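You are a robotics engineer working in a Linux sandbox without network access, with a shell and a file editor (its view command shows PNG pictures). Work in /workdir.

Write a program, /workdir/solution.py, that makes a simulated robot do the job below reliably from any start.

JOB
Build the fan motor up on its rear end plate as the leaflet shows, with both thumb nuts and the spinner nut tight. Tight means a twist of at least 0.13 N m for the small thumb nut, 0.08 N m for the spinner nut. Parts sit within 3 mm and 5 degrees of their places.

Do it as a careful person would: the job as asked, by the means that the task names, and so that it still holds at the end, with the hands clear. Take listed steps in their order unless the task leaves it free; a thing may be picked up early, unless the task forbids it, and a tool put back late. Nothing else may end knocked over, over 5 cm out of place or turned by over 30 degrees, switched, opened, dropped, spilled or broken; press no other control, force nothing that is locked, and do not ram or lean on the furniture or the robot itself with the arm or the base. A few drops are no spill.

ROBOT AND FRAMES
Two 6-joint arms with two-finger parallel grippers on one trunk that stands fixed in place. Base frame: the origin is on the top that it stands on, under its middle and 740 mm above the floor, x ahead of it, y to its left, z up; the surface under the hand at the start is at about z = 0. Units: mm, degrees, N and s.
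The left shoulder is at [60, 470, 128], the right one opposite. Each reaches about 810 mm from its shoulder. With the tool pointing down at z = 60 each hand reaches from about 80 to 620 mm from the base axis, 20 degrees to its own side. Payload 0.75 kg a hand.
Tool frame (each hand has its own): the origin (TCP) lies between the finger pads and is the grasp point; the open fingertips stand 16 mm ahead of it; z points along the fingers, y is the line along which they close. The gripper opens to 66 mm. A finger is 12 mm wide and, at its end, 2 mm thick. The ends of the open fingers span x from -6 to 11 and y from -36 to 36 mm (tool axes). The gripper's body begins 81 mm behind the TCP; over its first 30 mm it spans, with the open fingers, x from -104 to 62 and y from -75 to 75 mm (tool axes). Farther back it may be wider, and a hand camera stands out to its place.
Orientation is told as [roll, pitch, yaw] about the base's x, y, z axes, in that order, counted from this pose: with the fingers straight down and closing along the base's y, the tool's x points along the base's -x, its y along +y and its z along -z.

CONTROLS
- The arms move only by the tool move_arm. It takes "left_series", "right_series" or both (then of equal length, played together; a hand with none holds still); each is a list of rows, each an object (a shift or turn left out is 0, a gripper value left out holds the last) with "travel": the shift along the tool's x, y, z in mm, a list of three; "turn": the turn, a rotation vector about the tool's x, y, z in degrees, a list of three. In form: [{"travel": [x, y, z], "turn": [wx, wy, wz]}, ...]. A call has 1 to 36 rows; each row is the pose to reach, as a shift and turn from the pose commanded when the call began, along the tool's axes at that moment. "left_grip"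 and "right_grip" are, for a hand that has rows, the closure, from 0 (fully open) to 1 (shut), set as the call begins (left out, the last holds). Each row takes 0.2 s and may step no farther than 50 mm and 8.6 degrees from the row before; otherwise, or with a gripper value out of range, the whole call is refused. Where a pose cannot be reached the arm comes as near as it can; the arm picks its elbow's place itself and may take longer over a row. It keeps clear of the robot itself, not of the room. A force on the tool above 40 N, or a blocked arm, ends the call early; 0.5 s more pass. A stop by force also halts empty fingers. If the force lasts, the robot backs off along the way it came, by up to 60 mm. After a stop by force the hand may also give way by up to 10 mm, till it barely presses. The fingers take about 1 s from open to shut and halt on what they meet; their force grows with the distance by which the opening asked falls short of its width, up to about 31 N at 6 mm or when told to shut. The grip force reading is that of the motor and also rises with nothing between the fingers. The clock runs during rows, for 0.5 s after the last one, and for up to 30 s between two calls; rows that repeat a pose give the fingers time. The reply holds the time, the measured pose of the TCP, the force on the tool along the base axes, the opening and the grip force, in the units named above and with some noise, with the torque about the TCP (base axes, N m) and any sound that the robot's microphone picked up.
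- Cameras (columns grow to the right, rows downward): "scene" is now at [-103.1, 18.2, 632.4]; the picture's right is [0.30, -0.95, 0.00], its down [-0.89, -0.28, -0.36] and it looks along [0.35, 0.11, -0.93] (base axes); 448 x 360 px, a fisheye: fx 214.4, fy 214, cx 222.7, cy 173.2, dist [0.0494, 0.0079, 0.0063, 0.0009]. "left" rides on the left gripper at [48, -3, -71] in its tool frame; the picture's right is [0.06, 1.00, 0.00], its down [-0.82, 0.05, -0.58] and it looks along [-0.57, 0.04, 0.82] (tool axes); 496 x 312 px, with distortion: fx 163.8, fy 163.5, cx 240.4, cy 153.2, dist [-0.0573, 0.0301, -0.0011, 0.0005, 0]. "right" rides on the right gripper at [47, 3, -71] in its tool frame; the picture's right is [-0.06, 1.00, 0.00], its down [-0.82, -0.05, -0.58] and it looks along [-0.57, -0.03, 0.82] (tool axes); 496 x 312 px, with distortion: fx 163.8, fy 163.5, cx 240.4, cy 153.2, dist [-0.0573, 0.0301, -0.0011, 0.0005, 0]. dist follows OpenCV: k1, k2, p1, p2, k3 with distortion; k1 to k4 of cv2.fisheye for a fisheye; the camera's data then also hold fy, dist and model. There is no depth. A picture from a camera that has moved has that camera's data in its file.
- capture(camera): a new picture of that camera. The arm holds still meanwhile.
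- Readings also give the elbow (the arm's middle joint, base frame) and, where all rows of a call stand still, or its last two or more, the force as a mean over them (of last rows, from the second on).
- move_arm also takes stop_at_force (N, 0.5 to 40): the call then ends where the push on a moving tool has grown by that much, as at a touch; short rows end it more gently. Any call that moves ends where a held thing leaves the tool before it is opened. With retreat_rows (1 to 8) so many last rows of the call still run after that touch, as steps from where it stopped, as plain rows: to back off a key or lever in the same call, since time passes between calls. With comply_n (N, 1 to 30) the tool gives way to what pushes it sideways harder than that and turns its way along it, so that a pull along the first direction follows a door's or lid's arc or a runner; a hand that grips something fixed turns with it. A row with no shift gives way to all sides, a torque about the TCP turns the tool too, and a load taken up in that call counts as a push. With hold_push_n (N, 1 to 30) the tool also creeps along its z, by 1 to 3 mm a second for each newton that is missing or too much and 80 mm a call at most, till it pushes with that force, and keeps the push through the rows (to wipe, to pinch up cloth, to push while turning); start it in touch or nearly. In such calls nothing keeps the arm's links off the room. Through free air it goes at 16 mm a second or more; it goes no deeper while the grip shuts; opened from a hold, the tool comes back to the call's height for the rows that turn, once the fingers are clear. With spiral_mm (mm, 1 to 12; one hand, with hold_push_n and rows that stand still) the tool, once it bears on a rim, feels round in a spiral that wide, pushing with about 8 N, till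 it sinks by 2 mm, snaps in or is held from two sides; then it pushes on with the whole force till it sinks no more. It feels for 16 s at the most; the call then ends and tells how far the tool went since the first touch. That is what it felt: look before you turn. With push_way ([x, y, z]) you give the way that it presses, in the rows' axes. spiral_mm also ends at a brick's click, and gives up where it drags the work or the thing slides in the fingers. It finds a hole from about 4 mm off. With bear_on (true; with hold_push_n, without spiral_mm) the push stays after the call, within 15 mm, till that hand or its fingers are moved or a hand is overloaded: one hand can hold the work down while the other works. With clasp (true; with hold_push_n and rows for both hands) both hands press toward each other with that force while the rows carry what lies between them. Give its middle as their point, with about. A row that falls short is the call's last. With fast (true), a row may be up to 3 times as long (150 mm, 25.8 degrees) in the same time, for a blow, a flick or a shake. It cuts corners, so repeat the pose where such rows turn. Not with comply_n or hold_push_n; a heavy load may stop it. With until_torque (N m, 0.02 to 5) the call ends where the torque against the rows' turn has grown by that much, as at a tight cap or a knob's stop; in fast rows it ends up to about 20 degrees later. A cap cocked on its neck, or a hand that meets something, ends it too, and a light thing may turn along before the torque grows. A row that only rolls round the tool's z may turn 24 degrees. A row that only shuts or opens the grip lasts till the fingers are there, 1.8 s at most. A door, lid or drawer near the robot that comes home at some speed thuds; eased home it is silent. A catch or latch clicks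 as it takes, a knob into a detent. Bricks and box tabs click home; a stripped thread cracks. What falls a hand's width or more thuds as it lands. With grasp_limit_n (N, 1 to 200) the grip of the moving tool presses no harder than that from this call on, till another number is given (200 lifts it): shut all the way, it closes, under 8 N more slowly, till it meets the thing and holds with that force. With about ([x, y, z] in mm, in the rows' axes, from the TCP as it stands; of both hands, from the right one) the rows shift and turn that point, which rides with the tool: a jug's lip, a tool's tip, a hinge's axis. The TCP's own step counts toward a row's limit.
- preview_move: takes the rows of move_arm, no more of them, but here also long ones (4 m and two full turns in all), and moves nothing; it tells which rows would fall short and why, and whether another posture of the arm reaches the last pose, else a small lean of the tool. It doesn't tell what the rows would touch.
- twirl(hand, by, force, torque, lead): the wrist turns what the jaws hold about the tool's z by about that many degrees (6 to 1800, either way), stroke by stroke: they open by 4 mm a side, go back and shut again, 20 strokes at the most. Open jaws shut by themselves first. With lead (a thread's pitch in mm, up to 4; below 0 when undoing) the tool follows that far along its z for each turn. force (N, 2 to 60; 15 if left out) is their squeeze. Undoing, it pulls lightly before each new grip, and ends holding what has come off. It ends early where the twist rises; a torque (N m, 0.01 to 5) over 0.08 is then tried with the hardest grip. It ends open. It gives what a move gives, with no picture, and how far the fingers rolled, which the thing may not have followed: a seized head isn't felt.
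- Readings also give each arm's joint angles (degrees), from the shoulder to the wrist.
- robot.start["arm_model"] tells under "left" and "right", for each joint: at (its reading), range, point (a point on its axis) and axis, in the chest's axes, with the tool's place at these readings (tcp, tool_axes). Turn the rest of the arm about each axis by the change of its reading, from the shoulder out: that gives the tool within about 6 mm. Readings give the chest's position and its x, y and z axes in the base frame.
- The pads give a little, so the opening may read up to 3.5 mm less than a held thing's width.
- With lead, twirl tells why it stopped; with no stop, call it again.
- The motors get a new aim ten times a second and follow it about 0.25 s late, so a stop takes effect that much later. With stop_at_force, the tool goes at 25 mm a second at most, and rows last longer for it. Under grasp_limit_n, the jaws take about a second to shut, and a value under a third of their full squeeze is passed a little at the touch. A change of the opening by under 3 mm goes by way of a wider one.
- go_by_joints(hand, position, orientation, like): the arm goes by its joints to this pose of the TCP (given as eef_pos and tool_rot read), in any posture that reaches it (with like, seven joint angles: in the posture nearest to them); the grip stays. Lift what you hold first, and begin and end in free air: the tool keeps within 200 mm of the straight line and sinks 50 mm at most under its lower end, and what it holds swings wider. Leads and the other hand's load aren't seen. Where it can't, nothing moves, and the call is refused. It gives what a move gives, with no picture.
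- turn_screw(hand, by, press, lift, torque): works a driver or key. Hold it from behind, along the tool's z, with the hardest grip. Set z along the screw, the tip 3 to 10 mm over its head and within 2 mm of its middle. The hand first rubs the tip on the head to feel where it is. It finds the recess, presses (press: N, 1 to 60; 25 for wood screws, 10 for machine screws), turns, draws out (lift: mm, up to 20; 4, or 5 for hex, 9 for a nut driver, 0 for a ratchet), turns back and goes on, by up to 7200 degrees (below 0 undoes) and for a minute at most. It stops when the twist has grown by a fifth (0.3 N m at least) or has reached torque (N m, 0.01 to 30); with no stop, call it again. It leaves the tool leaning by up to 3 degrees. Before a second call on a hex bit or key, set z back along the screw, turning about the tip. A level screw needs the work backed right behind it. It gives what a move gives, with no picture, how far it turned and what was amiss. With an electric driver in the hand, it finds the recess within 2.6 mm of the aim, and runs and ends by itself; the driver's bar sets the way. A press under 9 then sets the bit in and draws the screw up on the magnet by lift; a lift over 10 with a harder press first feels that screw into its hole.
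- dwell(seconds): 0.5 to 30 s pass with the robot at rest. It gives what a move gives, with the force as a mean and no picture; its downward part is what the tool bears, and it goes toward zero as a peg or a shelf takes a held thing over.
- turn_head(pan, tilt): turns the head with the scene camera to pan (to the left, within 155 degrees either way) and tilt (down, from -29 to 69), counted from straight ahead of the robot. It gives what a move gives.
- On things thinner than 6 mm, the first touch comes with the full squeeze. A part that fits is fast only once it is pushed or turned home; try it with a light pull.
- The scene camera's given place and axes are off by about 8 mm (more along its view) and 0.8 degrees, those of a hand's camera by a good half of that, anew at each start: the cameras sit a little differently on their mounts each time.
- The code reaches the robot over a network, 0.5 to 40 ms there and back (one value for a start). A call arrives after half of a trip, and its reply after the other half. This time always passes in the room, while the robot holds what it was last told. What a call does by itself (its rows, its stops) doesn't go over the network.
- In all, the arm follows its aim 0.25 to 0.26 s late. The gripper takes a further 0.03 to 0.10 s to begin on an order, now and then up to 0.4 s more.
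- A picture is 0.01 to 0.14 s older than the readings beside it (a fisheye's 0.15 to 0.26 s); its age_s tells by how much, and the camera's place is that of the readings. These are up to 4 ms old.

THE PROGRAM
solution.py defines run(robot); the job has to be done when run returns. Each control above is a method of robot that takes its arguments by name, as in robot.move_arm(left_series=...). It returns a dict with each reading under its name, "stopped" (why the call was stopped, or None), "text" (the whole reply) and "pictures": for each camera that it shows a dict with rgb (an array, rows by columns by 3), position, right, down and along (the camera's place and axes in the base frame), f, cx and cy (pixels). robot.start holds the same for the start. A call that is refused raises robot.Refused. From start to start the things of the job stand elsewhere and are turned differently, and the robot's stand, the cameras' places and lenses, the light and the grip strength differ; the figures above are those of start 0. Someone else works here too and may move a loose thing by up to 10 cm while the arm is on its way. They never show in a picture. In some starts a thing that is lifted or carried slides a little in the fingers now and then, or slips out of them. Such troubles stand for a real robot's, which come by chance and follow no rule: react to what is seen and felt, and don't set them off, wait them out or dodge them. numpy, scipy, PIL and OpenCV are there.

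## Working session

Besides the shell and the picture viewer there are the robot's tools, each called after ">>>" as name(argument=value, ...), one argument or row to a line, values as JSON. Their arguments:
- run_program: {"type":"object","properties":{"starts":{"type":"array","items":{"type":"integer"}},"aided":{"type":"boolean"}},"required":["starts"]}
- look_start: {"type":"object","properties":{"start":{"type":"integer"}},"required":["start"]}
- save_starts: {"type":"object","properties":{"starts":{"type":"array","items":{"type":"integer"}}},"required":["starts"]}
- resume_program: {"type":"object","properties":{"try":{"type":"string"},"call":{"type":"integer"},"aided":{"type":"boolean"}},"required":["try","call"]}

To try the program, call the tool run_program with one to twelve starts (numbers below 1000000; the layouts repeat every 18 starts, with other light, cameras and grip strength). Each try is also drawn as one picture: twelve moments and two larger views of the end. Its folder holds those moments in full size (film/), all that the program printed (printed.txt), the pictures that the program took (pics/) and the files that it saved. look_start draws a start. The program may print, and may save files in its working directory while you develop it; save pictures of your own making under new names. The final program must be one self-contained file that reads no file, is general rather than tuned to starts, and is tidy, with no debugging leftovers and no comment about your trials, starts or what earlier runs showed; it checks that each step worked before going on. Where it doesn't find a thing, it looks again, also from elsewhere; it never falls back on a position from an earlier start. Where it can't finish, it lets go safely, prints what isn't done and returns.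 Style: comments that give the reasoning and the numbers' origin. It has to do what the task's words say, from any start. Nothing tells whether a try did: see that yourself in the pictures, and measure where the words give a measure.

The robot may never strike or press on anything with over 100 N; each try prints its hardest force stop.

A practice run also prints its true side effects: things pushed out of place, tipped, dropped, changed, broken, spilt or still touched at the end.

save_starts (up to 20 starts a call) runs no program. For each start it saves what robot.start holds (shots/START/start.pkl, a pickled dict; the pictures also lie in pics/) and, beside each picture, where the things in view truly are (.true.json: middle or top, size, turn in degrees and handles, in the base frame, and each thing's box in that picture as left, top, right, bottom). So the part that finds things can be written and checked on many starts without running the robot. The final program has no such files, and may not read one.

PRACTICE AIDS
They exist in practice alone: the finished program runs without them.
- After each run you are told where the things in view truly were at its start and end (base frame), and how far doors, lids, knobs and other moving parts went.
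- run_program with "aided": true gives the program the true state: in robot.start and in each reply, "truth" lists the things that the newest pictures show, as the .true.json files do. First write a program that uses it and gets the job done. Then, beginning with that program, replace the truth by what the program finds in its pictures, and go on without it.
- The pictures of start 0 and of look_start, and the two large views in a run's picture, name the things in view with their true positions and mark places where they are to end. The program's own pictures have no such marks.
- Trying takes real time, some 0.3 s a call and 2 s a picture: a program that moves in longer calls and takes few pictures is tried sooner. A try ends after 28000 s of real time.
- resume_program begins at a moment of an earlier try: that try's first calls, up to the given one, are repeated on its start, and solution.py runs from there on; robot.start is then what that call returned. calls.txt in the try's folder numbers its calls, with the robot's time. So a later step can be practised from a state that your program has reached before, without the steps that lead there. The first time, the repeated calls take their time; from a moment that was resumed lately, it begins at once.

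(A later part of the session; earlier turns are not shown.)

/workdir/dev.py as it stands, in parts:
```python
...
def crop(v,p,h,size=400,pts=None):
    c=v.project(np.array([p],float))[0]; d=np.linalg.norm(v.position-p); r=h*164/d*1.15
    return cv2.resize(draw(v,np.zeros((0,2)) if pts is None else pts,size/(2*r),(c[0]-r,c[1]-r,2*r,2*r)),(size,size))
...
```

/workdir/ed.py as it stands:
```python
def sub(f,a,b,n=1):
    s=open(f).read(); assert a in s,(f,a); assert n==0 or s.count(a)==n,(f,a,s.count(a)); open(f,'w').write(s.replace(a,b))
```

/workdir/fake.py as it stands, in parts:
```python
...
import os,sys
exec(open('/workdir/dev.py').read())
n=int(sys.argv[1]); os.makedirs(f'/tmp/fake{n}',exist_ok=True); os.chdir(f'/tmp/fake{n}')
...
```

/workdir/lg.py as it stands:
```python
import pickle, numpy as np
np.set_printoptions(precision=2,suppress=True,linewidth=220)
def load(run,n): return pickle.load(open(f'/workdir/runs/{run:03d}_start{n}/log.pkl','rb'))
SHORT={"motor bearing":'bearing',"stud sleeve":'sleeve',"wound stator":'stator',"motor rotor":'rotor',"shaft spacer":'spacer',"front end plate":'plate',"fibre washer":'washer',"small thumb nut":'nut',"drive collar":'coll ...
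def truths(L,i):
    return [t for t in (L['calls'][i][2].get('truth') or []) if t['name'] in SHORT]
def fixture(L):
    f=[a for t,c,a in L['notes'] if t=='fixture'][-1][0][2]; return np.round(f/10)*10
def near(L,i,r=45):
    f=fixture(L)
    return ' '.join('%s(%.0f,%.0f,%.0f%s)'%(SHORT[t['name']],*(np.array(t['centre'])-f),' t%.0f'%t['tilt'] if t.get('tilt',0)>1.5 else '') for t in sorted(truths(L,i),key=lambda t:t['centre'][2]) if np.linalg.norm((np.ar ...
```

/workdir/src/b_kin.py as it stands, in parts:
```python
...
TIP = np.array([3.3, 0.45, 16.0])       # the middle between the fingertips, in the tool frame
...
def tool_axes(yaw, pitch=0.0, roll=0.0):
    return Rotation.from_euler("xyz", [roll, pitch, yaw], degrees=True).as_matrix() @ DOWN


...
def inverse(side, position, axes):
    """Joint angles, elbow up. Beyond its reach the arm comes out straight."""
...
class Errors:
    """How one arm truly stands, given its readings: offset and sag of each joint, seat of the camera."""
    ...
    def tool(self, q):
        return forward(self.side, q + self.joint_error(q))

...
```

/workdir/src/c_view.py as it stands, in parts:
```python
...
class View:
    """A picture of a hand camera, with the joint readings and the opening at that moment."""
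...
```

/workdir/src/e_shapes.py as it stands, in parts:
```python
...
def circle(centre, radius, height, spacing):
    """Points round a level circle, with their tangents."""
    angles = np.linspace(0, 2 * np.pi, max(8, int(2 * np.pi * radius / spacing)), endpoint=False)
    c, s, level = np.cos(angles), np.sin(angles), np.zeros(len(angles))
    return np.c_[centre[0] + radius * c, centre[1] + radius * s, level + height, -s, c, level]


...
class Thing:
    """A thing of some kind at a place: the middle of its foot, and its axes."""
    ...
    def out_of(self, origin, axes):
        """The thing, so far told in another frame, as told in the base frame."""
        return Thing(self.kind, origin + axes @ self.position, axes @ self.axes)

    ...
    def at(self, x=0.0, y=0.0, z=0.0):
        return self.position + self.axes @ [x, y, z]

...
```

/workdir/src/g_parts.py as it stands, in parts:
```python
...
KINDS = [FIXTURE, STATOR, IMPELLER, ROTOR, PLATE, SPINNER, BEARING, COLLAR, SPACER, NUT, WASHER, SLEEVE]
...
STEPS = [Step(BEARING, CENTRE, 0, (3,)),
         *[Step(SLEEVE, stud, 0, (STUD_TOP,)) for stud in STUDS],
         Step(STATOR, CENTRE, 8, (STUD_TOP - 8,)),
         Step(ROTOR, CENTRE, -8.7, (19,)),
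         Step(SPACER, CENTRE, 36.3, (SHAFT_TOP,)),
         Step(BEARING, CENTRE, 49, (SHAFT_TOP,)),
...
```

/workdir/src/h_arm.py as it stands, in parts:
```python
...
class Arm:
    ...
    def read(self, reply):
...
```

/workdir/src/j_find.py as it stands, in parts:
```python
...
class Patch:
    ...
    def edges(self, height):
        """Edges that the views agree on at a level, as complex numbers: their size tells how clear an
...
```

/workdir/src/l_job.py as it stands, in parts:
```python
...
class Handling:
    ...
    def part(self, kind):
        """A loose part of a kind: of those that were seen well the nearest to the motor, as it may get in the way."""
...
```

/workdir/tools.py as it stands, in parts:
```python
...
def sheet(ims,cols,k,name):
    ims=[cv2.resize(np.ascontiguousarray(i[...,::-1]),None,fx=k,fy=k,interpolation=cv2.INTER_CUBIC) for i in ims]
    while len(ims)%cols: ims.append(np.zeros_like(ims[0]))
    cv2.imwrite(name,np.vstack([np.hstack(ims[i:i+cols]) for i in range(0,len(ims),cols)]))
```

```bash
cd /workdir && cat > t9.py <<'EOF'
from lg import *
import sys
run=int(sys.argv[1])
# per insertion: true offset of the part at the moment "held" before "over", vs. outcome
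for n in map(int,sys.argv[2:]):
    L=load(run,n); step=None; out=[]
    for tag,call,a in L['notes']:
        if tag=='STEP':
            if out: print(n,' '.join(out))
            step=a[0]; out=['%d %-8s'%(call,step.split()[-1] if 'spinner' not in step else 'spinner')]
        elif tag=='over': out.append('o%.1f'%np.hypot(*a[0][:2]))
        elif tag=='stuck': out.append('STUCK%.0f'%a[0])
        elif tag=='spiral': out.append('sp%.0f'%a[0])
        elif tag=='at seat': out.append('seat(%.1f,%.1f,%.1f)'%tuple(a[0]))
        elif tag=='inspect': out.append('[%.2f %.2f c%.1f]'%tuple(a[3:6]))
        elif tag=='TROUBLE': out.append('!'+a[0][:28].replace(' ','_'))
    print(n,' '.join(out))
EOF
python t9.py 23 2 3 5 6 7 8 9 14 16 | cut -c1-230
```

```text
2 90 bearing  o0.6 STUCK3 sp2 seat(0.8,0.4,2.0) [0.71 0.47 c1.9]
2 116 sleeve   !a_sleeve_was_not_where_it_ha o0.4 seat(1.1,-0.4,-0.5) [0.63 0.70 c0.8]
2 189 sleeve   o0.4 seat(0.8,-0.1,-1.5) [0.53 0.36 c0.7]
2 219 stator   o1.0 seat(0.6,0.2,-1.1) [0.51 0.54 c1.4]
2 274 rotor    o0.1 seat(0.4,-0.8,-0.3) [0.64 0.44 c0.4]
2 299 spacer   o0.1 seat(-0.1,-0.4,-0.6) [0.78 0.58 c1.3]
2 326 bearing  o0.3 seat(1.5,-2.0,-1.0) [0.75 0.67 c0.7]
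2 350 sleeve   o0.5 seat(1.4,-0.9,-0.7) [0.60 0.73 c0.8]
2 374 sleeve   o0.3 seat(0.3,-0.2,-2.0) [0.55 0.57 c0.8]
2 400 plate    o0.5 o1.3 seat(0.4,0.3,0.2) [0.66 0.78 c1.8]
2 431 washer   o0.6 STUCK9 sp3 STUCK3 sp3 o0.3 STUCK9 sp3 STUCK3 sp3 o0.6 STUCK9 sp3 STUCK3 sp3 !the_washer_would_not_go_into o0.6 STUCK9 sp2 seat(0.9,-0.1,3.1) [0.70 0.79 c1.4]
2 521 washer   o0.5 STUCK7 sp-3 seat(0.2,0.1,-1.5) [0.57 0.69 c1.9]
2 547 nut      o0.1 seat(0.7,0.3,4.9) [0.66 0.74 c3.1]
2 883 nut      o0.6 seat(0.2,0.7,4.5) [0.71 0.78 c2.1]
2 1260 collar   o0.5 STUCK37 sp37 STUCK37 sp32 o0.6 STUCK32 sp26 STUCK26 sp-13 seat(-6.4,2.5,-13.0) [0.37 0.30 c3.2]
2 1324 impeller o0.4 STUCK29 sp-10 seat(1.5,-0.7,-9.8) [0.45 0.44 c3.2]
2 1376 spinner  o0.3 seat(-0.0,0.3,6.2) !the_spinner_nut_does_not_get [0.62 0.65 c3.7] !the_spinner_nut_does_not_get [0.63 0.68 c3.5] !the_spinner_nut_does_not_get [0.59 0.64 c3.6] !the_spinner_nut_is_not_betwe [0.59 0.68 c4.2] !t
3 90 bearing  o0.6 seat(0.7,-0.4,0.6) [0.79 0.60 c1.5]
3 113 sleeve   o0.7 seat(0.7,-0.9,-0.4) [0.62 0.85 c0.5]
3 144 sleeve   o0.3 seat(0.0,-0.6,0.9) [0.59 0.55 c0.5]
3 178 stator   o0.7 seat(0.7,-0.1,-0.4) [0.59 0.55 c0.4]
3 209 rotor    o0.5 seat(0.9,-1.0,-0.5) [0.57 0.50 c0.3]
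3 233 spacer   !a_red_spacer_was_not_where_i o0.0 seat(0.4,-0.1,0.7) [0.61 0.59 c0.7]
3 287 bearing  o0.5 STUCK69 sp63 STUCK63 sp-7 seat(-6.1,5.7,-6.8) [0.50 0.37 c1.4]
3 316 sleeve   o0.4 seat(0.8,-0.9,0.5) [0.49 0.60 c0.6]
3 342 sleeve   o0.9 seat(-0.4,-0.0,1.2) [0.70 0.84 c0.5]
3 374 plate    !the_left_hand_fell_short_of_ !the_left_hand_fell_short_of_ !the_left_hand_fell_short_of_ !the_left_hand_fell_short_of_ !the_left_hand_fell_short_of_ !the_left_hand_fell_short_of_
5 90 bearing  o0.5 seat(0.5,-0.4,2.5) [0.68 0.38 c0.5]
5 118 sleeve   o0.5 seat(0.7,-0.5,-0.4) [0.62 0.79 c1.0]
5 149 sleeve   o0.5 seat(-0.1,0.0,-0.5) [0.58 0.33 c0.9]
5 199 stator   o0.5 seat(0.4,-0.6,-0.4) [0.61 0.61 c0.3]
5 225 rotor    o1.5 seat(1.5,-2.2,-0.5) [0.58 0.43 c0.9]
5 272 spacer   o0.5 seat(-0.4,0.8,-0.2) [0.68 0.64 c1.0]
5 297 bearing  o0.4 STUCK69 sp69 STUCK69 sp67 o0.3 STUCK67 sp65 STUCK65 sp31 o1.5 STUCK66 sp65 STUCK24 sp-2 seat(-9.4,6.3,-2.0) [0.51 0.32 c1.4]
5 352 sleeve   o0.5 seat(1.2,-0.0,-0.8) [0.52 0.58 c1.1]
5 380 sleeve   o0.2 STUCK14 sp14 STUCK14 sp14 o1.0 STUCK14 sp14 STUCK14 sp14 o0.4 STUCK14 sp14 STUCK14 sp14 !the_sleeve_would_not_go_into o0.5 STUCK14 sp14 STUCK14 sp14 o0.4 STUCK30 sp14 STUCK15 sp14 o0.9 STUCK14 sp14 STUCK14 sp14
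6 90 bearing  o1.1 STUCK3 sp1 seat(1.1,-0.8,1.0) [0.77 0.58 c1.9]
6 189 sleeve   o0.5 seat(0.5,-1.2,-0.5) [0.63 0.64 c0.9]
6 218 sleeve   o0.5 seat(0.2,-0.0,-0.8) [0.55 0.49 c0.8]
6 246 stator   o1.5 seat(0.1,-0.6,-0.7) [0.62 0.55 c0.2]
6 274 rotor    o0.6 seat(0.3,-1.8,-1.6) [0.65 0.55 c0.7]
6 300 spacer   o0.7 seat(0.0,-1.0,-0.7) [0.75 0.75 c1.2]
6 328 bearing  o0.4 seat(1.8,-2.4,-1.1) [0.81 0.78 c1.9]
6 358 sleeve   o0.4 seat(0.8,-1.3,-0.8) [0.55 0.63 c1.1]
6 386 sleeve   !stopped_in_row_12_(left_hand [0.42 0.50 c2.1] [0.42 0.39 c1.6]
6 426 plate    o0.4 o1.0 seat(0.3,0.1,-0.6) [0.66 0.80 c1.2]
6 458 washer   o1.3 STUCK10 sp3 STUCK3 sp0 seat(-6.0,5.8,1.7) [0.38 0.33 c3.1]
6 492 washer   o0.9 seat(-0.1,0.3,-1.5) [0.51 0.56 c2.1]
6 519 nut      o0.6 seat(-0.8,-0.1,7.0) !the_thumb_nut_is_not_between [0.26 0.23 c3.2] !a_blue_collar_was_not_where_ o0.4 seat(1.0,0.1,4.4) [0.62 0.68 c2.8]
6 1033 nut      !no_thumb_nut_is_to_be_seen !the_thumb_nut_did_not_show_f !no_thumb_nut_is_to_be_seen !no_thumb_nut_is_to_be_seen !no_thumb_nut_is_to_be_seen !no_thumb_nut_is_to_be_seen
7 90 bearing  o0.1 seat(0.4,-0.5,-0.1) [0.78 0.53 c1.3]
7 117 sleeve   !a_sleeve_was_not_where_it_ha o1.0 seat(0.9,-0.9,-0.0) [0.62 0.70 c0.4]
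7 170 sleeve   o1.7 seat(1.1,-0.5,-0.1) [0.61 0.38 c1.1]
7 206 stator   o0.1 seat(0.3,0.0,-0.5) [0.53 0.51 c0.6]
7 235 rotor    !a_rotor_was_not_where_it_had !no_rotor_is_to_be_seen !no_rotor_is_to_be_seen !no_rotor_is_to_be_seen !no_rotor_is_to_be_seen !no_rotor_is_to_be_seen
8 90 bearing  o0.6 seat(0.2,0.1,1.6) [0.77 0.54 c1.4]
8 115 sleeve   o0.5 seat(0.4,-0.6,0.7) [0.56 0.74 c1.0]
8 140 sleeve   o0.6 STUCK67 sp11 seat(0.9,-0.4,-0.5) [0.60 0.51 c0.7]
8 170 stator   o0.7 seat(0.3,0.6,0.2) [0.51 0.52 c1.5]
8 197 rotor    o0.5 seat(0.2,-0.6,0.4) [0.63 0.46 c0.3]
8 220 spacer   o0.7 STUCK83 sp33 seat(2.0,-1.4,1.6) [0.73 0.67 c1.4]
8 258 bearing  o0.3 STUCK65 sp33 STUCK27 sp1 seat(0.6,-1.3,1.0) [0.77 0.73 c1.2]
8 289 sleeve   o0.6 seat(1.2,-0.8,-1.2) [0.65 0.70 c0.6]
8 314 sleeve   o0.5 STUCK35 sp3 STUCK3 sp3 !the_left_hand_fell_short_of_ o0.5 seat(0.5,0.3,-0.2) [0.58 0.67 c0.7]
8 374 plate    o0.4 o0.7 STUCK3 sp2 seat(0.6,-0.2,1.9) [0.75 0.82 c0.6]
8 409 washer   o1.4 seat(0.6,0.5,2.1) [0.70 0.82 c1.7]
8 437 washer   o0.6 STUCK12 sp1 seat(0.3,1.0,2.7) [0.59 0.51 c2.7]
8 466 nut      o0.5 seat(1.3,0.6,5.4) [0.71 0.86 c3.0]
8 761 nut      o0.6 seat(0.1,0.8,7.4) [0.67 0.73 c2.2]
8 1090 collar   o0.6 STUCK36 sp36 STUCK36 sp36 o0.6 STUCK36 sp-1 seat(3.3,-1.5,-1.4) [0.78 0.82 c1.0]
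8 1152 impeller o0.4 seat(2.0,-0.4,-0.9) [0.66 0.85 c3.0]
8 1203 spinner  o0.9 seat(0.6,-0.3,5.2) !the_spinner_nut_does_not_get [0.58 0.58 c3.9] !the_spinner_nut_is_not_betwe [0.65 0.66 c4.3] !the_spinner_nut_does_not_get [0.59 0.61 c4.0] !the_spinner_nut_does_not_get [0.55 0.58 c4.2] !t
9 90 bearing  o0.4 seat(0.5,-0.5,1.7) [0.72 0.53 c1.1]
9 156 sleeve   !a_sleeve_was_not_where_it_ha o0.4 seat(0.4,-1.0,1.1) [0.67 0.82 c0.7]
9 207 sleeve   o0.2 seat(0.2,-0.2,-0.9) [0.58 0.44 c1.0]
9 252 stator   o0.7 seat(0.6,-0.0,-0.0) [0.52 0.49 c1.2]
9 279 rotor    o0.6 STUCK12 sp-2 seat(0.9,-1.8,-1.5) [0.66 0.44 c0.5]
9 328 spacer   o0.5 seat(-0.2,-1.6,1.1) [0.79 0.49 c1.3]
9 351 bearing  o0.4 seat(0.8,-2.2,-0.7) [0.82 0.72 c1.2]
9 376 sleeve   o0.6 seat(0.7,-0.9,-1.5) [0.60 0.81 c0.6]
9 400 sleeve   o0.6 seat(-0.7,-0.1,1.5) [0.58 0.66 c0.6]
9 450 plate    o0.4 o0.6 seat(-0.3,-1.1,0.2) [0.73 0.78 c0.8]
9 480 washer   o0.5 seat(0.5,-0.8,3.1) [0.70 0.81 c1.2]
9 503 washer   !a_washer_was_not_where_it_ha !the_washer_is_not_held_right !stopped_in_row_4_(right_hand !the_washer_is_not_held_right !the_washer_is_not_held_right !the_washer_is_not_held_right
14 90 bearing  o0.4 STUCK3 sp2 seat(0.5,-0.2,2.2) [0.78 0.50 c1.7]
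14 176 sleeve   o0.5 seat(0.7,-1.0,-0.6) [0.70 0.82 c0.6]
14 206 sleeve   o0.1 seat(-0.5,-0.3,0.1) [0.56 0.42 c0.7]
14 231 stator   o0.8 seat(0.7,0.1,-0.3) [0.58 0.55 c1.0]
14 280 rotor    o0.4 seat(-0.5,-0.5,-0.3) [0.68 0.41 c0.3]
14 304 spacer   o0.6 seat(0.5,-0.5,-1.2) [0.74 0.69 c1.1]
14 326 bearing  o0.5 seat(0.2,-1.2,-0.7) [0.80 0.77 c1.1]
14 351 sleeve   !stopped_in_row_13_(left_hand !stopped_in_row_4_(left_hand) !stopped_in_row_1_(left_hand) !stopped_in_row_4_(left_hand) !stopped_in_row_4_(left_hand) !stopped_in_row_6_(left_hand)
16 90 bearing  o0.7 seat(0.3,-0.3,1.9) [0.74 0.52 c1.4]
16 157 sleeve   o1.1 seat(1.0,-0.7,-0.9) [0.63 0.79 c0.5]
16 186 sleeve   o0.7 seat(-0.3,-0.4,-0.0) [0.52 0.38 c0.9]
16 214 stator   o0.7 seat(-0.0,-0.4,-0.2) [0.59 0.57 c0.7]
16 244 rotor    o0.2 seat(1.3,-1.1,-1.1) [0.62 0.41 c0.3]
16 271 spacer   o0.1 seat(0.4,-0.9,-1.0) [0.69 0.65 c0.9]
16 297 bearing  o0.5 seat(-0.1,-0.7,-0.8) [0.75 0.73 c1.4]
16 326 sleeve   o0.2 seat(0.7,-1.3,-1.4) [0.55 0.65 c0.5]
16 353 sleeve   o0.6 seat(0.3,-0.1,-0.5) [0.70 0.73 c0.1]
16 382 plate    o0.7 o0.5 seat(-0.3,0.1,0.9) [0.65 0.76 c1.3]
16 414 washer   o0.3 seat(0.7,-0.3,3.1) [0.77 0.79 c1.4]
16 442 washer   o0.6 STUCK8 sp-0 seat(0.7,0.7,1.4) [0.63 0.55 c2.2]
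16 470 nut      o0.6 seat(0.7,0.1,5.4) [0.65 0.72 c2.8]
16 842 nut      o1.0 STUCK5 sp1 seat(4.9,3.5,7.2) !the_thumb_nut_is_not_between [0.36 0.35 c3.6] !the_thumb_nut_is_not_between [0.36 0.33 c3.7] !the_thumb_nut_is_not_between [0.34 0.26 c3.7] !the_thumb_nut_is_not_between [0.36 0.3
```

```bash
cd /workdir && ls runs/023_start0/pics | head -5; ls runs/023_start0/pics | wc -l; cat runs/023_start0/pics/$(ls runs/023_start0/pics | grep json | sed -n 60p); echo; du -sh runs; df -h /workdir | tail -1; sed -n 380,398p runs/023_start0/calls.txt | cut -c1-220
```

```text
000_left.json
000_left.png
000_right.json
000_right.png
000_scene.json
756
{"position": [293.3, 84.7, 179.9], "right": [0.5617, 0.8273, 0.0043], "down": [0.6793, -0.4642, 0.5684], "along": [0.4723, -0.3164, -0.8226], "f": 163.8, "cx": 240.4, "cy": 153.2, "fy": 163.5, "dist": [-0.0573, 0.0301, -0.0011, 0.0005, 0], "model": "radial", "age_s": 0.034}
1.7G	runs
/dev/vda        252G  3.1G   79G   4% /
380 678.1 s move_arm
381 680.0 s move_arm
382 681.1 s move_arm
383 682.3 s move_arm
384 684.0 s move_arm
385 684.0 s capture
386 688.4 s move_arm
387 688.4 s capture
388 690.4 s move_arm
389 692.3 s move_arm
390 699.7 s move_arm
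391 706.6 s move_arm
392 712.2 s move_arm
393 718.7 s move_arm
394 732.2 s move_arm
395 733.1 s move_arm
396 733.1 s capture
397 733.9 s move_arm
398 735.2 s move_arm
```

```bash
cd /workdir && cat >> dev.py <<'EOF'
from lg import load,truths,near,SHORT
from PIL import Image
BY={k.name:k for k in KINDS}
def th(p): return Thing(BY[p[1]],p[2],p[3])
class Run:
    def __init__(s,run,n):
        s.L=load(run,n); s.dir=f'/workdir/runs/{run:03d}_start{n}'; s.notes=s.L['notes']; s.calls=s.L['calls']; s.n=n
        s.err={k:Errors(k,v) for k,v in [a for t,c,a in s.notes if t=='errors'][0][0]}
        s.fix=th([a for t,c,a in s.notes if t=='fixture'][-1][0]); s.true=np.round(s.fix.position/10)*10
    def q(s,i,side='left'):
        r=s.calls[i][2]
        while side+'_eef_pos' not in r: i-=1; r=s.calls[i][2]
        o=r[side+'_tool_rot']; return inverse(side,np.array(r[side+'_eef_pos']),tool_axes(o[2],o[1],o[0])),r[side+'_grip_width']
    def tip(s,i,side='left'):
        p,a=s.err[side].tool(s.q(i,side)[0]); return p+a@TIP,a
    def view(s,i):
        side=s.calls[i][1]['camera']; f=f'{s.dir}/pics/{i:03d}_{side}'; p=json.load(open(f+'.json')); p['rgb']=np.array(Image.open(f+'.png').convert('RGB'))
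        return View(p,s.err[side],*s.q(i,side))
    def steps(s):
        out=[]
        for t,c,a in s.notes:
            if t=='STEP': out.append([])
            if out: out[-1].append((t,c,a))
        return out
def label(im,text): cv2.putText(im,text,(4,16),0,.5,(255,255,0),1,cv2.LINE_AA); return im
EOF
cat > t10.py <<'EOF'
exec(open('/workdir/dev.py').read())
k=int(sys.argv[1]); ims=[]
for n in [0,3,5,8,2,6,9,14]:
    R=Run(23,n); S=R.steps()
    if len(S)<=k: continue
    shaft=[a[0] for t,c,a in S[k-1] if t=='shaft'][-1]+R.fix.position
    i=[j for j,(t,c,a) in enumerate(S[k]) if t=='over'][0]; t,c,a=[x for x in S[k][:i] if x[0]=='held'][-1]
    v=R.view(c); held=th(a[0]); held.position=held.position+a[1]; part=held.out_of(*R.tip(c))
    pts=np.vstack([circle(shaft[:2],2.65,shaft[2],1.5)[:,:3],part.edges(v)[0][::4]])
    ims.append(label(crop(v,shaft+[0,0,5],30,440,pts),f'{n} shaft {np.round(shaft-R.fix.position,1)}'))
    print(n,'shaft est',shaft-R.fix.position,'fix-true',R.fix.position-R.true,near(R.L,c,15),'part est',part.position-R.true)
sheet(ims,4,1,'v/a.png')
EOF
python t10.py 6
```

```text
Traceback (most recent call last):
  File "/workdir/t10.py", line 8, in <module>
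    v=R.view(c); held=th(a[0]); held.position=held.position+a[1]; part=held.out_of(*R.tip(c))
  File "<string>", line 59, in view
FileNotFoundError: [Errno 2] No such file or directory: '/workdir/runs/023_start0/pics/387_left.json'
```

View /workdir/v/a.png

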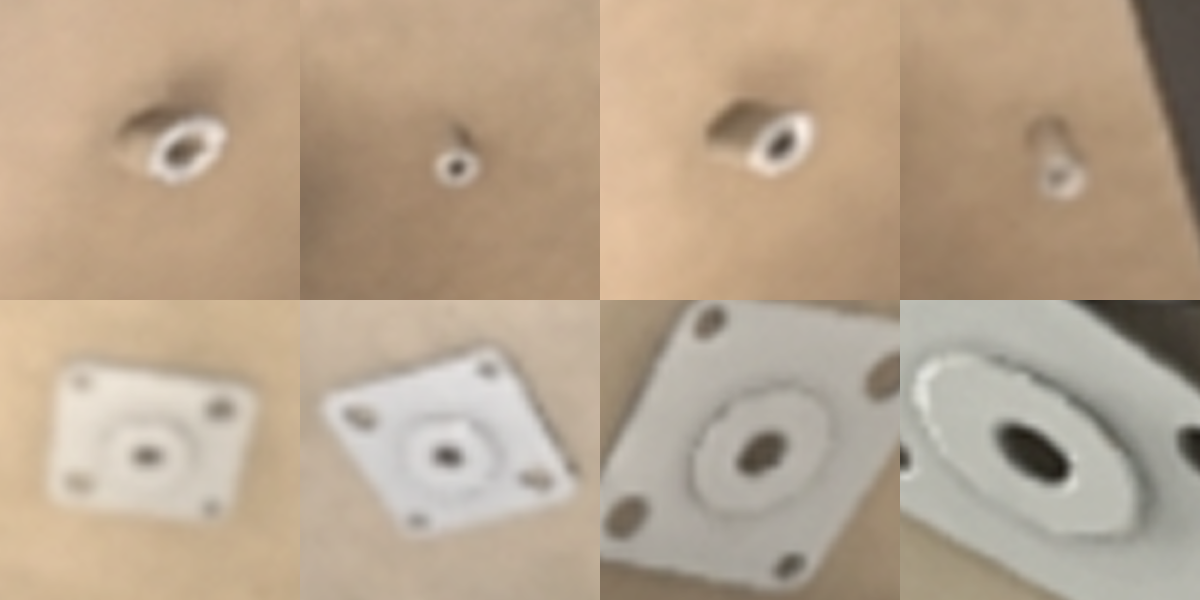

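```bash
cd /workdir && ls runs/023_start0/pics | grep png | sed -n '40,130p' | tr '\n' ' '; python - <<'EOF'
from lg import *
L=load(23,0); print([i for i,c in enumerate(L['calls']) if c[0]=='capture'][37:125]); print(sum(c[0]=='capture' for c in L['calls']))
EOF
```

```text
095_right.png 097_right.png 099_right.png 1000_left.png 1004_left.png 1008_left.png 1012_left.png 1016_left.png 1020_left.png 1022_left.png 1042_left.png 1046_left.png 104_left.png 1050_left.png 1054_left.png 1058_left.png 1062_left.png 1064_left.png 107_left.png 1083_left.png 1087_left.png 1091_left.png 1095_left.png 1099_left.png 109_left.png 1103_left.png 1105_left.png 1115_left.png 112_left.png 1133_left.png 1137_left.png 1141_left.png 1145_left.png 1149_left.png 114_left.png 1153_left.png 1155_left.png 1176_left.png 1180_left.png 1184_left.png 1188_left.png 1192_left.png 1196_left.png 1198_left.png 1210_left.png 1221_left.png 1226_left.png 1230_left.png 1234_left.png 1238_left.png 1242_left.png 1244_left.png 125_left.png 1263_left.png 1267_left.png 1271_left.png 1275_left.png 1279_left.png 1283_left.png 1285_left.png 128_left.png 1309_left.png 1313_left.png 1317_left.png 1321_left.png 1325_left.png 1329_left.png 1332_left.png 1353_left.png 1357_left.png 1361_left.png 1365_left.png 1369_left.png 1373_left.png 1375_left.png 137_left.png 1382_left.png 1393_left.png 1397_left.png 139_left.png 1401_left.png 1405_left.png 1409_left.png 1413_left.png 1415_left.png 141_left.png 1424_left.png 1426_left.png 1428_left.png 1434_left.png 1437_left.png [80, 82, 86, 88, 90, 92, 94, 104, 106, 114, 116, 118, 120, 122, 124, 126, 129, 132, 135, 137, 147, 149, 155, 160, 162, 164, 170, 172, 178, 183, 185, 187, 194, 196, 201, 206, 208, 210, 220, 222, 230, 232, 241, 244, 246, 248, 250, 252, 254, 256, 259, 261, 264, 266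, 275, 277, 290, 295, 298, 300, 310, 312, 322, 324, 337, 339, 345, 350, 352, 354, 361, 363, 369, 374, 376, 378, 385, 387, 396, 401, 403, 405, 416, 418, 422, 427, 429, 431]
375
```

```bash
cd /workdir && python - <<'EOF'
from ed import sub
sub('dev.py',"f=f'{s.dir}/pics/{i:03d}_{side}';","f=s.pics[i][:-4];")
sub('dev.py',"        s.err={k:Errors","""        s.pics=dict(zip([i for i,c in enumerate(s.calls) if c[0]=='capture'],sorted([f for f in glob.glob(s.dir+'/pics/*.png') if '/000_' not in f],key=lambda f:int(f.split('/')[-1].split('_')[0]))))
        s.err={k:Errors""")
EOF
python t10.py 6
```

```text
0 shaft est [  3.46  -2.13 118.24] fix-true [-0.15 -0.5   1.01] stator(0,0,26) spacer(0,0,43) rotor(0,0,55) bearing(5,-3,135) part est [  5.31  -3.29 133.08]
3 shaft est [ -2.5    4.36 118.2 ] fix-true [ 2.93 -0.95 -0.45] stator(0,0,26) spacer(0,0,43) rotor(0,0,55) bearing(-3,4,135) part est [  0.98   3.86 131.48]
5 shaft est [ -2.72   3.04 118.23] fix-true [ 0.78 -0.72  0.55] stator(0,1,26) spacer(0,0,43 t180) rotor(0,0,55) bearing(-3,5,133) part est [ -1.92   3.78 130.08]
8 shaft est [  3.01   0.12 118.26] fix-true [-0.22  2.18 -0.3 ] stator(0,0,26) spacer(0,0,43) rotor(0,0,55) bearing(2,0,134) part est [  2.5    4.68 132.72]
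2 shaft est [  1.1   0.  118.3] fix-true [-2.81  2.73  1.26] bearing(0,0,4) stator(0,0,26) spacer(-1,0,43) rotor(0,0,55) bearing(0,-1,135) part est [ -1.94   1.97 132.24]
6 shaft est [  1.92  -0.25 118.29] fix-true [-3.74  0.43  0.91] stator(0,0,26) spacer(0,0,43) rotor(0,0,55) bearing(0,-1,145) part est [ -2.28  -0.04 141.05]
9 shaft est [  1.41  -2.52 118.27] fix-true [3.85 1.89 0.01] bearing(0,0,4) stator(0,0,26) spacer(-1,0,43) rotor(0,0,55) bearing(0,-3,135) part est [  4.48  -2.1  130.5 ]
14 shaft est [ -0.18   0.95 118.3 ] fix-true [-0.43  0.96  0.59] stator(0,0,26) spacer(0,0,43) rotor(0,0,55) bearing(-1,0,139) part est [ -0.01   1.38 135.77]
```

View /workdir/v/a.png

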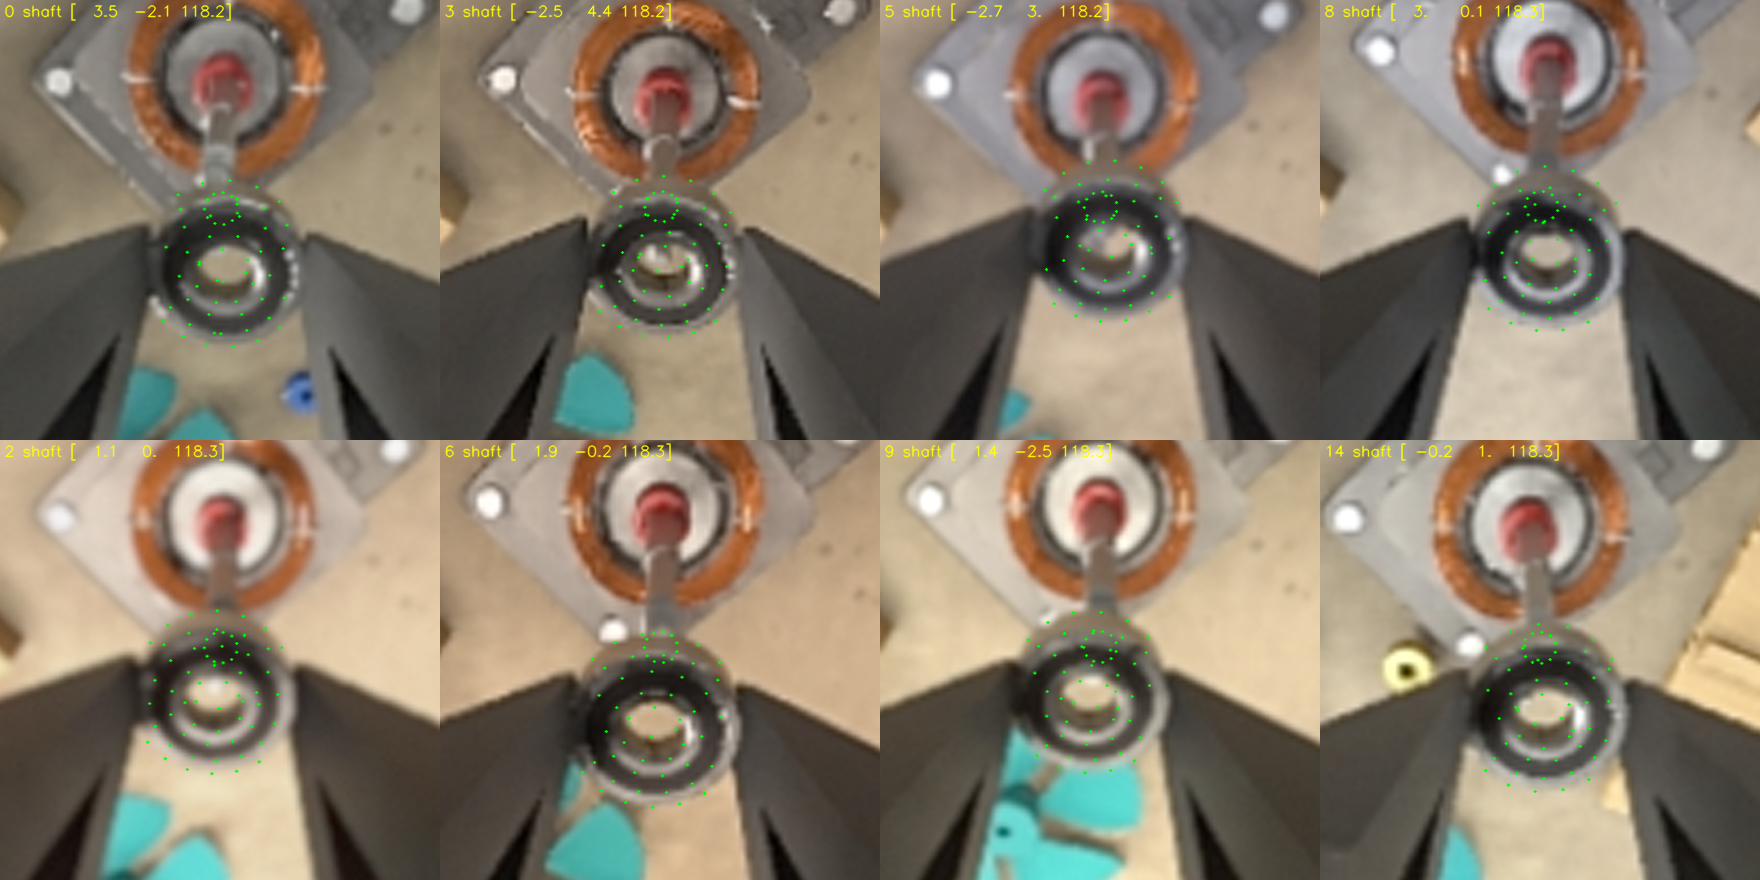

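```bash
cd /workdir && python - <<'EOF'
exec(open('/workdir/dev.py').read())
sizes={}
for n in [0,2,3,5,6,8,9,16]:
    R=Run(23,n)
    for c in R.calls:
        for t in c[2].get('truth') or []:
            if t['name'] in SHORT and t['tilt']==0: sizes.setdefault(t['name'],set()).add(tuple(t['size']))
    tl=[t['tilt'] for tag,c,a in R.notes if tag=='inspect' for t in truths(R.L,c) if t['name']=='motor rotor' and t['centre'][2]>80]
    print(n,'rotor tilts',tl)
print(sizes)
for n in [2,6,8,9,16]:
    R=Run(23,n)
    for k,S in enumerate(R.steps()):
        if k in (10,11,12,13):
            for t,c,a in S[:60]:
                if t in('at seat','inspect','started') or t=='held' and R.tip(c)[0][2]>100:
                    tr=[(SHORT[x['name']],*(np.array(x['centre'])-R.true)[:2],x['foot_top_z'][0]-30,x['tilt']) for x in truths(R.L,c) if SHORT[x['name']] in('washer','nut') and x['centre'][2]>60]
                    print(n,k,c,t,'tip',np.round(R.tip(c)[0]-R.fix.position,1) if t!='inspect' else '',' '.join('%s(%.0f,%.0f,%.0f t%d)'%x for x in tr))
EOF
```

```text
0 rotor tilts [0, 0, 0, 0, 0, 0, 1, 0, 0, 1, 1, 1, 1]
2 rotor tilts [0, 0, 0, 0, 0, 0, 0, 0, 0, 0, 0, 0, 0, 0, 0, 0, 0]
3 rotor tilts [0, 0, 0, 0, 0]
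5 rotor tilts [0, 0, 0, 0]
6 rotor tilts [0, 0, 0, 0, 0, 0, 0, 0, 0, 0, 0]
8 rotor tilts [0, 0, 0, 0, 0, 0, 0, 0, 0, 0, 0, 0, 0, 0, 0, 0, 0]
9 rotor tilts [0, 0, 0, 0, 0, 0, 0]
16 rotor tilts [0, 0, 0, 0, 0, 0, 0, 0, 0, 0, 0, 0, 0, 0]
{'motor bearing': {(22.0, 22.0, 7.0)}, 'stud sleeve': {(12.0, 12.0, 16.0)}, 'wound stator': {(58.0, 58.0, 36.0)}, 'motor rotor': {(30.0, 30.0, 127.0)}, 'shaft spacer': {(14.0, 14.0, 13.0)}, 'fibre washer': {(15.0, 15.0, 2.0)}, 'drive collar': {(18.0, 18.0, 9.0)}, 'fan impeller': {(120.0, 120.0, 22.0)}, 'small thumb nut': {(17.0, 17.0, 14.0)}, 'spinner nut': {(24.0, 24.0, 23.0)}, 'front end plate': {(58.0, 58.0, 9.0)}}
2 10 445 held tip [ 20.2 -24.2  78.2] washer(20,-26,81 t0)
2 10 457 held tip [  9.4 -26.   80.4] washer(9,-27,83 t2)
2 11 536 held tip [-27.3  24.7  87.4] washer(23,-23,57 t0) washer(-24,21,85 t1)
2 11 542 at seat tip [-25.9  25.7  57.1] washer(23,-23,57 t0) washer(-23,23,57 t0)
2 11 547 inspect tip  washer(23,-23,57 t0) washer(-23,23,57 t0)
2 12 562 held tip [-61.1 389.3 198.9] washer(23,-23,57 t0) washer(-23,23,57 t0)
2 12 564 held tip [-61.2 389.4 198.9] washer(23,-23,57 t0) washer(-23,23,57 t0)
2 12 585 held tip [ 19.1 -22.3  87.2] washer(23,-23,57 t0) washer(-23,23,57 t0) nut(20,-24,83 t0)
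2 12 590 at seat tip [ 21.4 -21.7  69.7] washer(23,-23,57 t0) washer(-23,23,57 t0) nut(23,-23,65 t0)
2 12 592 started tip [ 22.9 -20.4  69.6] washer(23,-23,57 t0) washer(-23,23,57 t0) nut(23,-23,65 t0)
2 13 896 held tip [-60.8 391.7 201.7] washer(-23,23,57 t0) nut(23,-23,59 t0)
2 13 898 held tip [-61.  391.9 201.7] washer(-23,23,57 t0) nut(23,-23,59 t0)
2 13 919 held tip [-25.2  22.8  91.1] washer(-23,23,57 t0) nut(-23,22,87 t0)
2 13 925 at seat tip [-24.8  23.6  68.9] washer(-23,23,57 t0) nut(-23,23,65 t0)
2 13 927 started tip [-23.1  24.8  69. ] washer(-23,23,57 t0) nut(-23,23,65 t0)
6 10 475 held tip [ 19.7 -23.4  82.7] washer(19,-24,84 t1)
6 10 487 at seat tip [ 16.6 -17.2  56.6] washer(16,-16,56 t30)
6 10 492 inspect tip  washer(16,-14,56 t2)
6 11 506 held tip [-28.1  21.8  82.4] washer(-27,20,84 t1) washer(16,-14,56 t2)
6 11 514 at seat tip [-24.2  24.4  52.7] washer(-23,23,54 t1) washer(16,-13,58 t7)
6 11 519 inspect tip  washer(-23,23,52 t7) washer(16,-14,58 t7)
6 12 537 held tip [ 20.8 -23.4  88.5] washer(-23,23,52 t7) washer(16,-14,58 t7) nut(22,-24,87 t0)
6 12 542 at seat tip [ 18.9 -22.   69.7] washer(-23,23,52 t7) washer(16,-14,58 t7) nut(21,-23,68 t1)
6 12 544 started tip [ 21.3 -20.6  69.2] washer(-23,23,52 t7) washer(16,-14,58 t7) nut(21,-23,67 t1)
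6 12 559 inspect tip  washer(-23,23,55 t2) washer(8,-22,56 t2)
6 12 599 held tip [-59.3 393.1 194.5] washer(-23,23,55 t2) washer(8,-22,56 t2)
6 12 601 held tip [-59.3 393.1 194.5] washer(-23,23,55 t2) washer(8,-22,56 t2)
6 12 626 held tip [ 22.  -22.5  90.7] washer(-23,23,55 t2) washer(8,-22,56 t2) nut(22,-23,87 t0)
6 12 633 at seat tip [ 22.2 -22.3  69.3] washer(-23,23,55 t2) washer(8,-22,56 t2) nut(23,-23,65 t0)
6 12 635 started tip [ 23.3 -22.   69.1] washer(-23,23,55 t2) washer(8,-22,56 t2) nut(23,-23,65 t0)
8 10 424 held tip [ 20.7 -24.3  82.6] washer(20,-25,82 t1)
8 10 432 at seat tip [ 23.7 -22.7  57.2] 
8 10 437 inspect tip  washer(23,-23,57 t0)
8 11 453 held tip [-25.4  19.6  85.2] washer(-26,19,84 t1) washer(23,-23,57 t0)
8 11 461 at seat tip [-22.2  23.1  57.5] washer(-23,22,57 t0) washer(23,-23,57 t0)
8 11 466 inspect tip  washer(-23,23,57 t0) washer(23,-23,57 t0)
8 12 479 held tip [ 19.8 -20.9  87.4] washer(-23,23,57 t0) washer(23,-23,57 t0) nut(21,-22,83 t0)
8 12 486 at seat tip [ 21.1 -21.4  69.1] washer(-23,23,57 t0) washer(23,-23,57 t0) nut(23,-23,65 t0)
8 12 488 started tip [ 23.3 -19.8  68.9] washer(-23,23,57 t0) washer(23,-23,57 t0) nut(23,-23,65 t0)
8 13 776 held tip [-26.5  20.   88.8] washer(-23,23,57 t0) nut(-25,19,82 t0)
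8 13 780 at seat tip [-24.5  24.3  71.9] washer(-23,23,57 t0) nut(-23,23,65 t0)
8 13 782 started tip [-22.7  25.4  71.8] washer(-23,23,57 t0) nut(-23,23,65 t0)
9 10 494 held tip [ 21.6 -22.3  83.3] washer(21,-22,86 t1)
9 10 498 at seat tip [ 23.3 -22.9  57.2] washer(23,-23,60 t1)
9 10 503 inspect tip  washer(23,-23,57 t0)
16 10 432 held tip [ 23.5 -23.3  80.1] washer(22,-23,83 t1)
16 10 437 at seat tip [ 24.1 -23.7  56.9] washer(23,-23,60 t1)
16 10 442 inspect tip  washer(23,-23,57 t0)
16 11 457 held tip [-22.9  22.6  80.6] washer(-23,22,82 t2) washer(23,-23,57 t0)
16 11 465 at seat tip [-22.6  24.1  56.7] washer(-23,23,58 t2) washer(23,-23,57 t1)
16 11 470 inspect tip  washer(-22,24,57 t57) washer(23,-23,57 t0)
16 12 482 held tip [-14.1 393.6 202. ] washer(-22,24,57 t57) washer(23,-23,57 t0)
16 12 485 held tip [-14.4 393.7 201.8] washer(-22,24,57 t57) washer(23,-23,57 t0)
16 12 512 held tip [ 20.5 -22.1  91.5] washer(-22,24,57 t57) washer(23,-23,57 t0) nut(22,-23,87 t1)
16 12 518 at seat tip [ 21.2 -21.8  70.3] washer(-22,24,57 t57) washer(23,-23,57 t0) nut(23,-23,65 t0)
16 12 520 started tip [ 22.9 -20.7  70. ] washer(-22,24,57 t57) washer(23,-23,57 t0) nut(23,-23,65 t0)
16 13 860 held tip [-24.7  23.7  87.7] washer(-22,24,57 t57) nut(-22,22,84 t0) nut(23,-23,59 t0)
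16 13 870 at seat tip [-21.   27.4  71.1] nut(-19,26,66 t7) nut(23,-23,59 t0)
16 13 872 started tip [-15.9  26.6  71.2] nut(-16,24,67 t6) nut(23,-23,59 t0)
16 13 884 inspect tip  nut(23,-23,59 t0)
16 13 896 inspect tip  nut(23,-23,59 t0)
16 13 907 inspect tip  nut(23,-23,59 t0)
16 13 918 inspect tip  nut(23,-23,59 t0)
16 13 930 inspect tip  nut(23,-23,59 t0)
```

```bash
cd /workdir && cat > t11.py <<'EOF'
exec(open('/workdir/dev.py').read())
ims=[]
for n,k,cs in [(2,10,[445,457]),(8,10,[424,432,437]),(6,10,[475,487,492]),(6,11,[506,514,519]),(16,11,[457,465,470]),(9,10,[494,498,503]),(16,13,[860])]:
    R=Run(23,n); st=STEPS[k]
    for c in cs:
        v=R.view(c); p=R.fix.at(*st.at,66)
        ims.append(label(crop(v,p+[0,0,3],24,320),f'{n} k{k} {c}'))
sheet(ims,6,1,'v/a.png')
EOF
python t11.py
```

```text
(no output)
```

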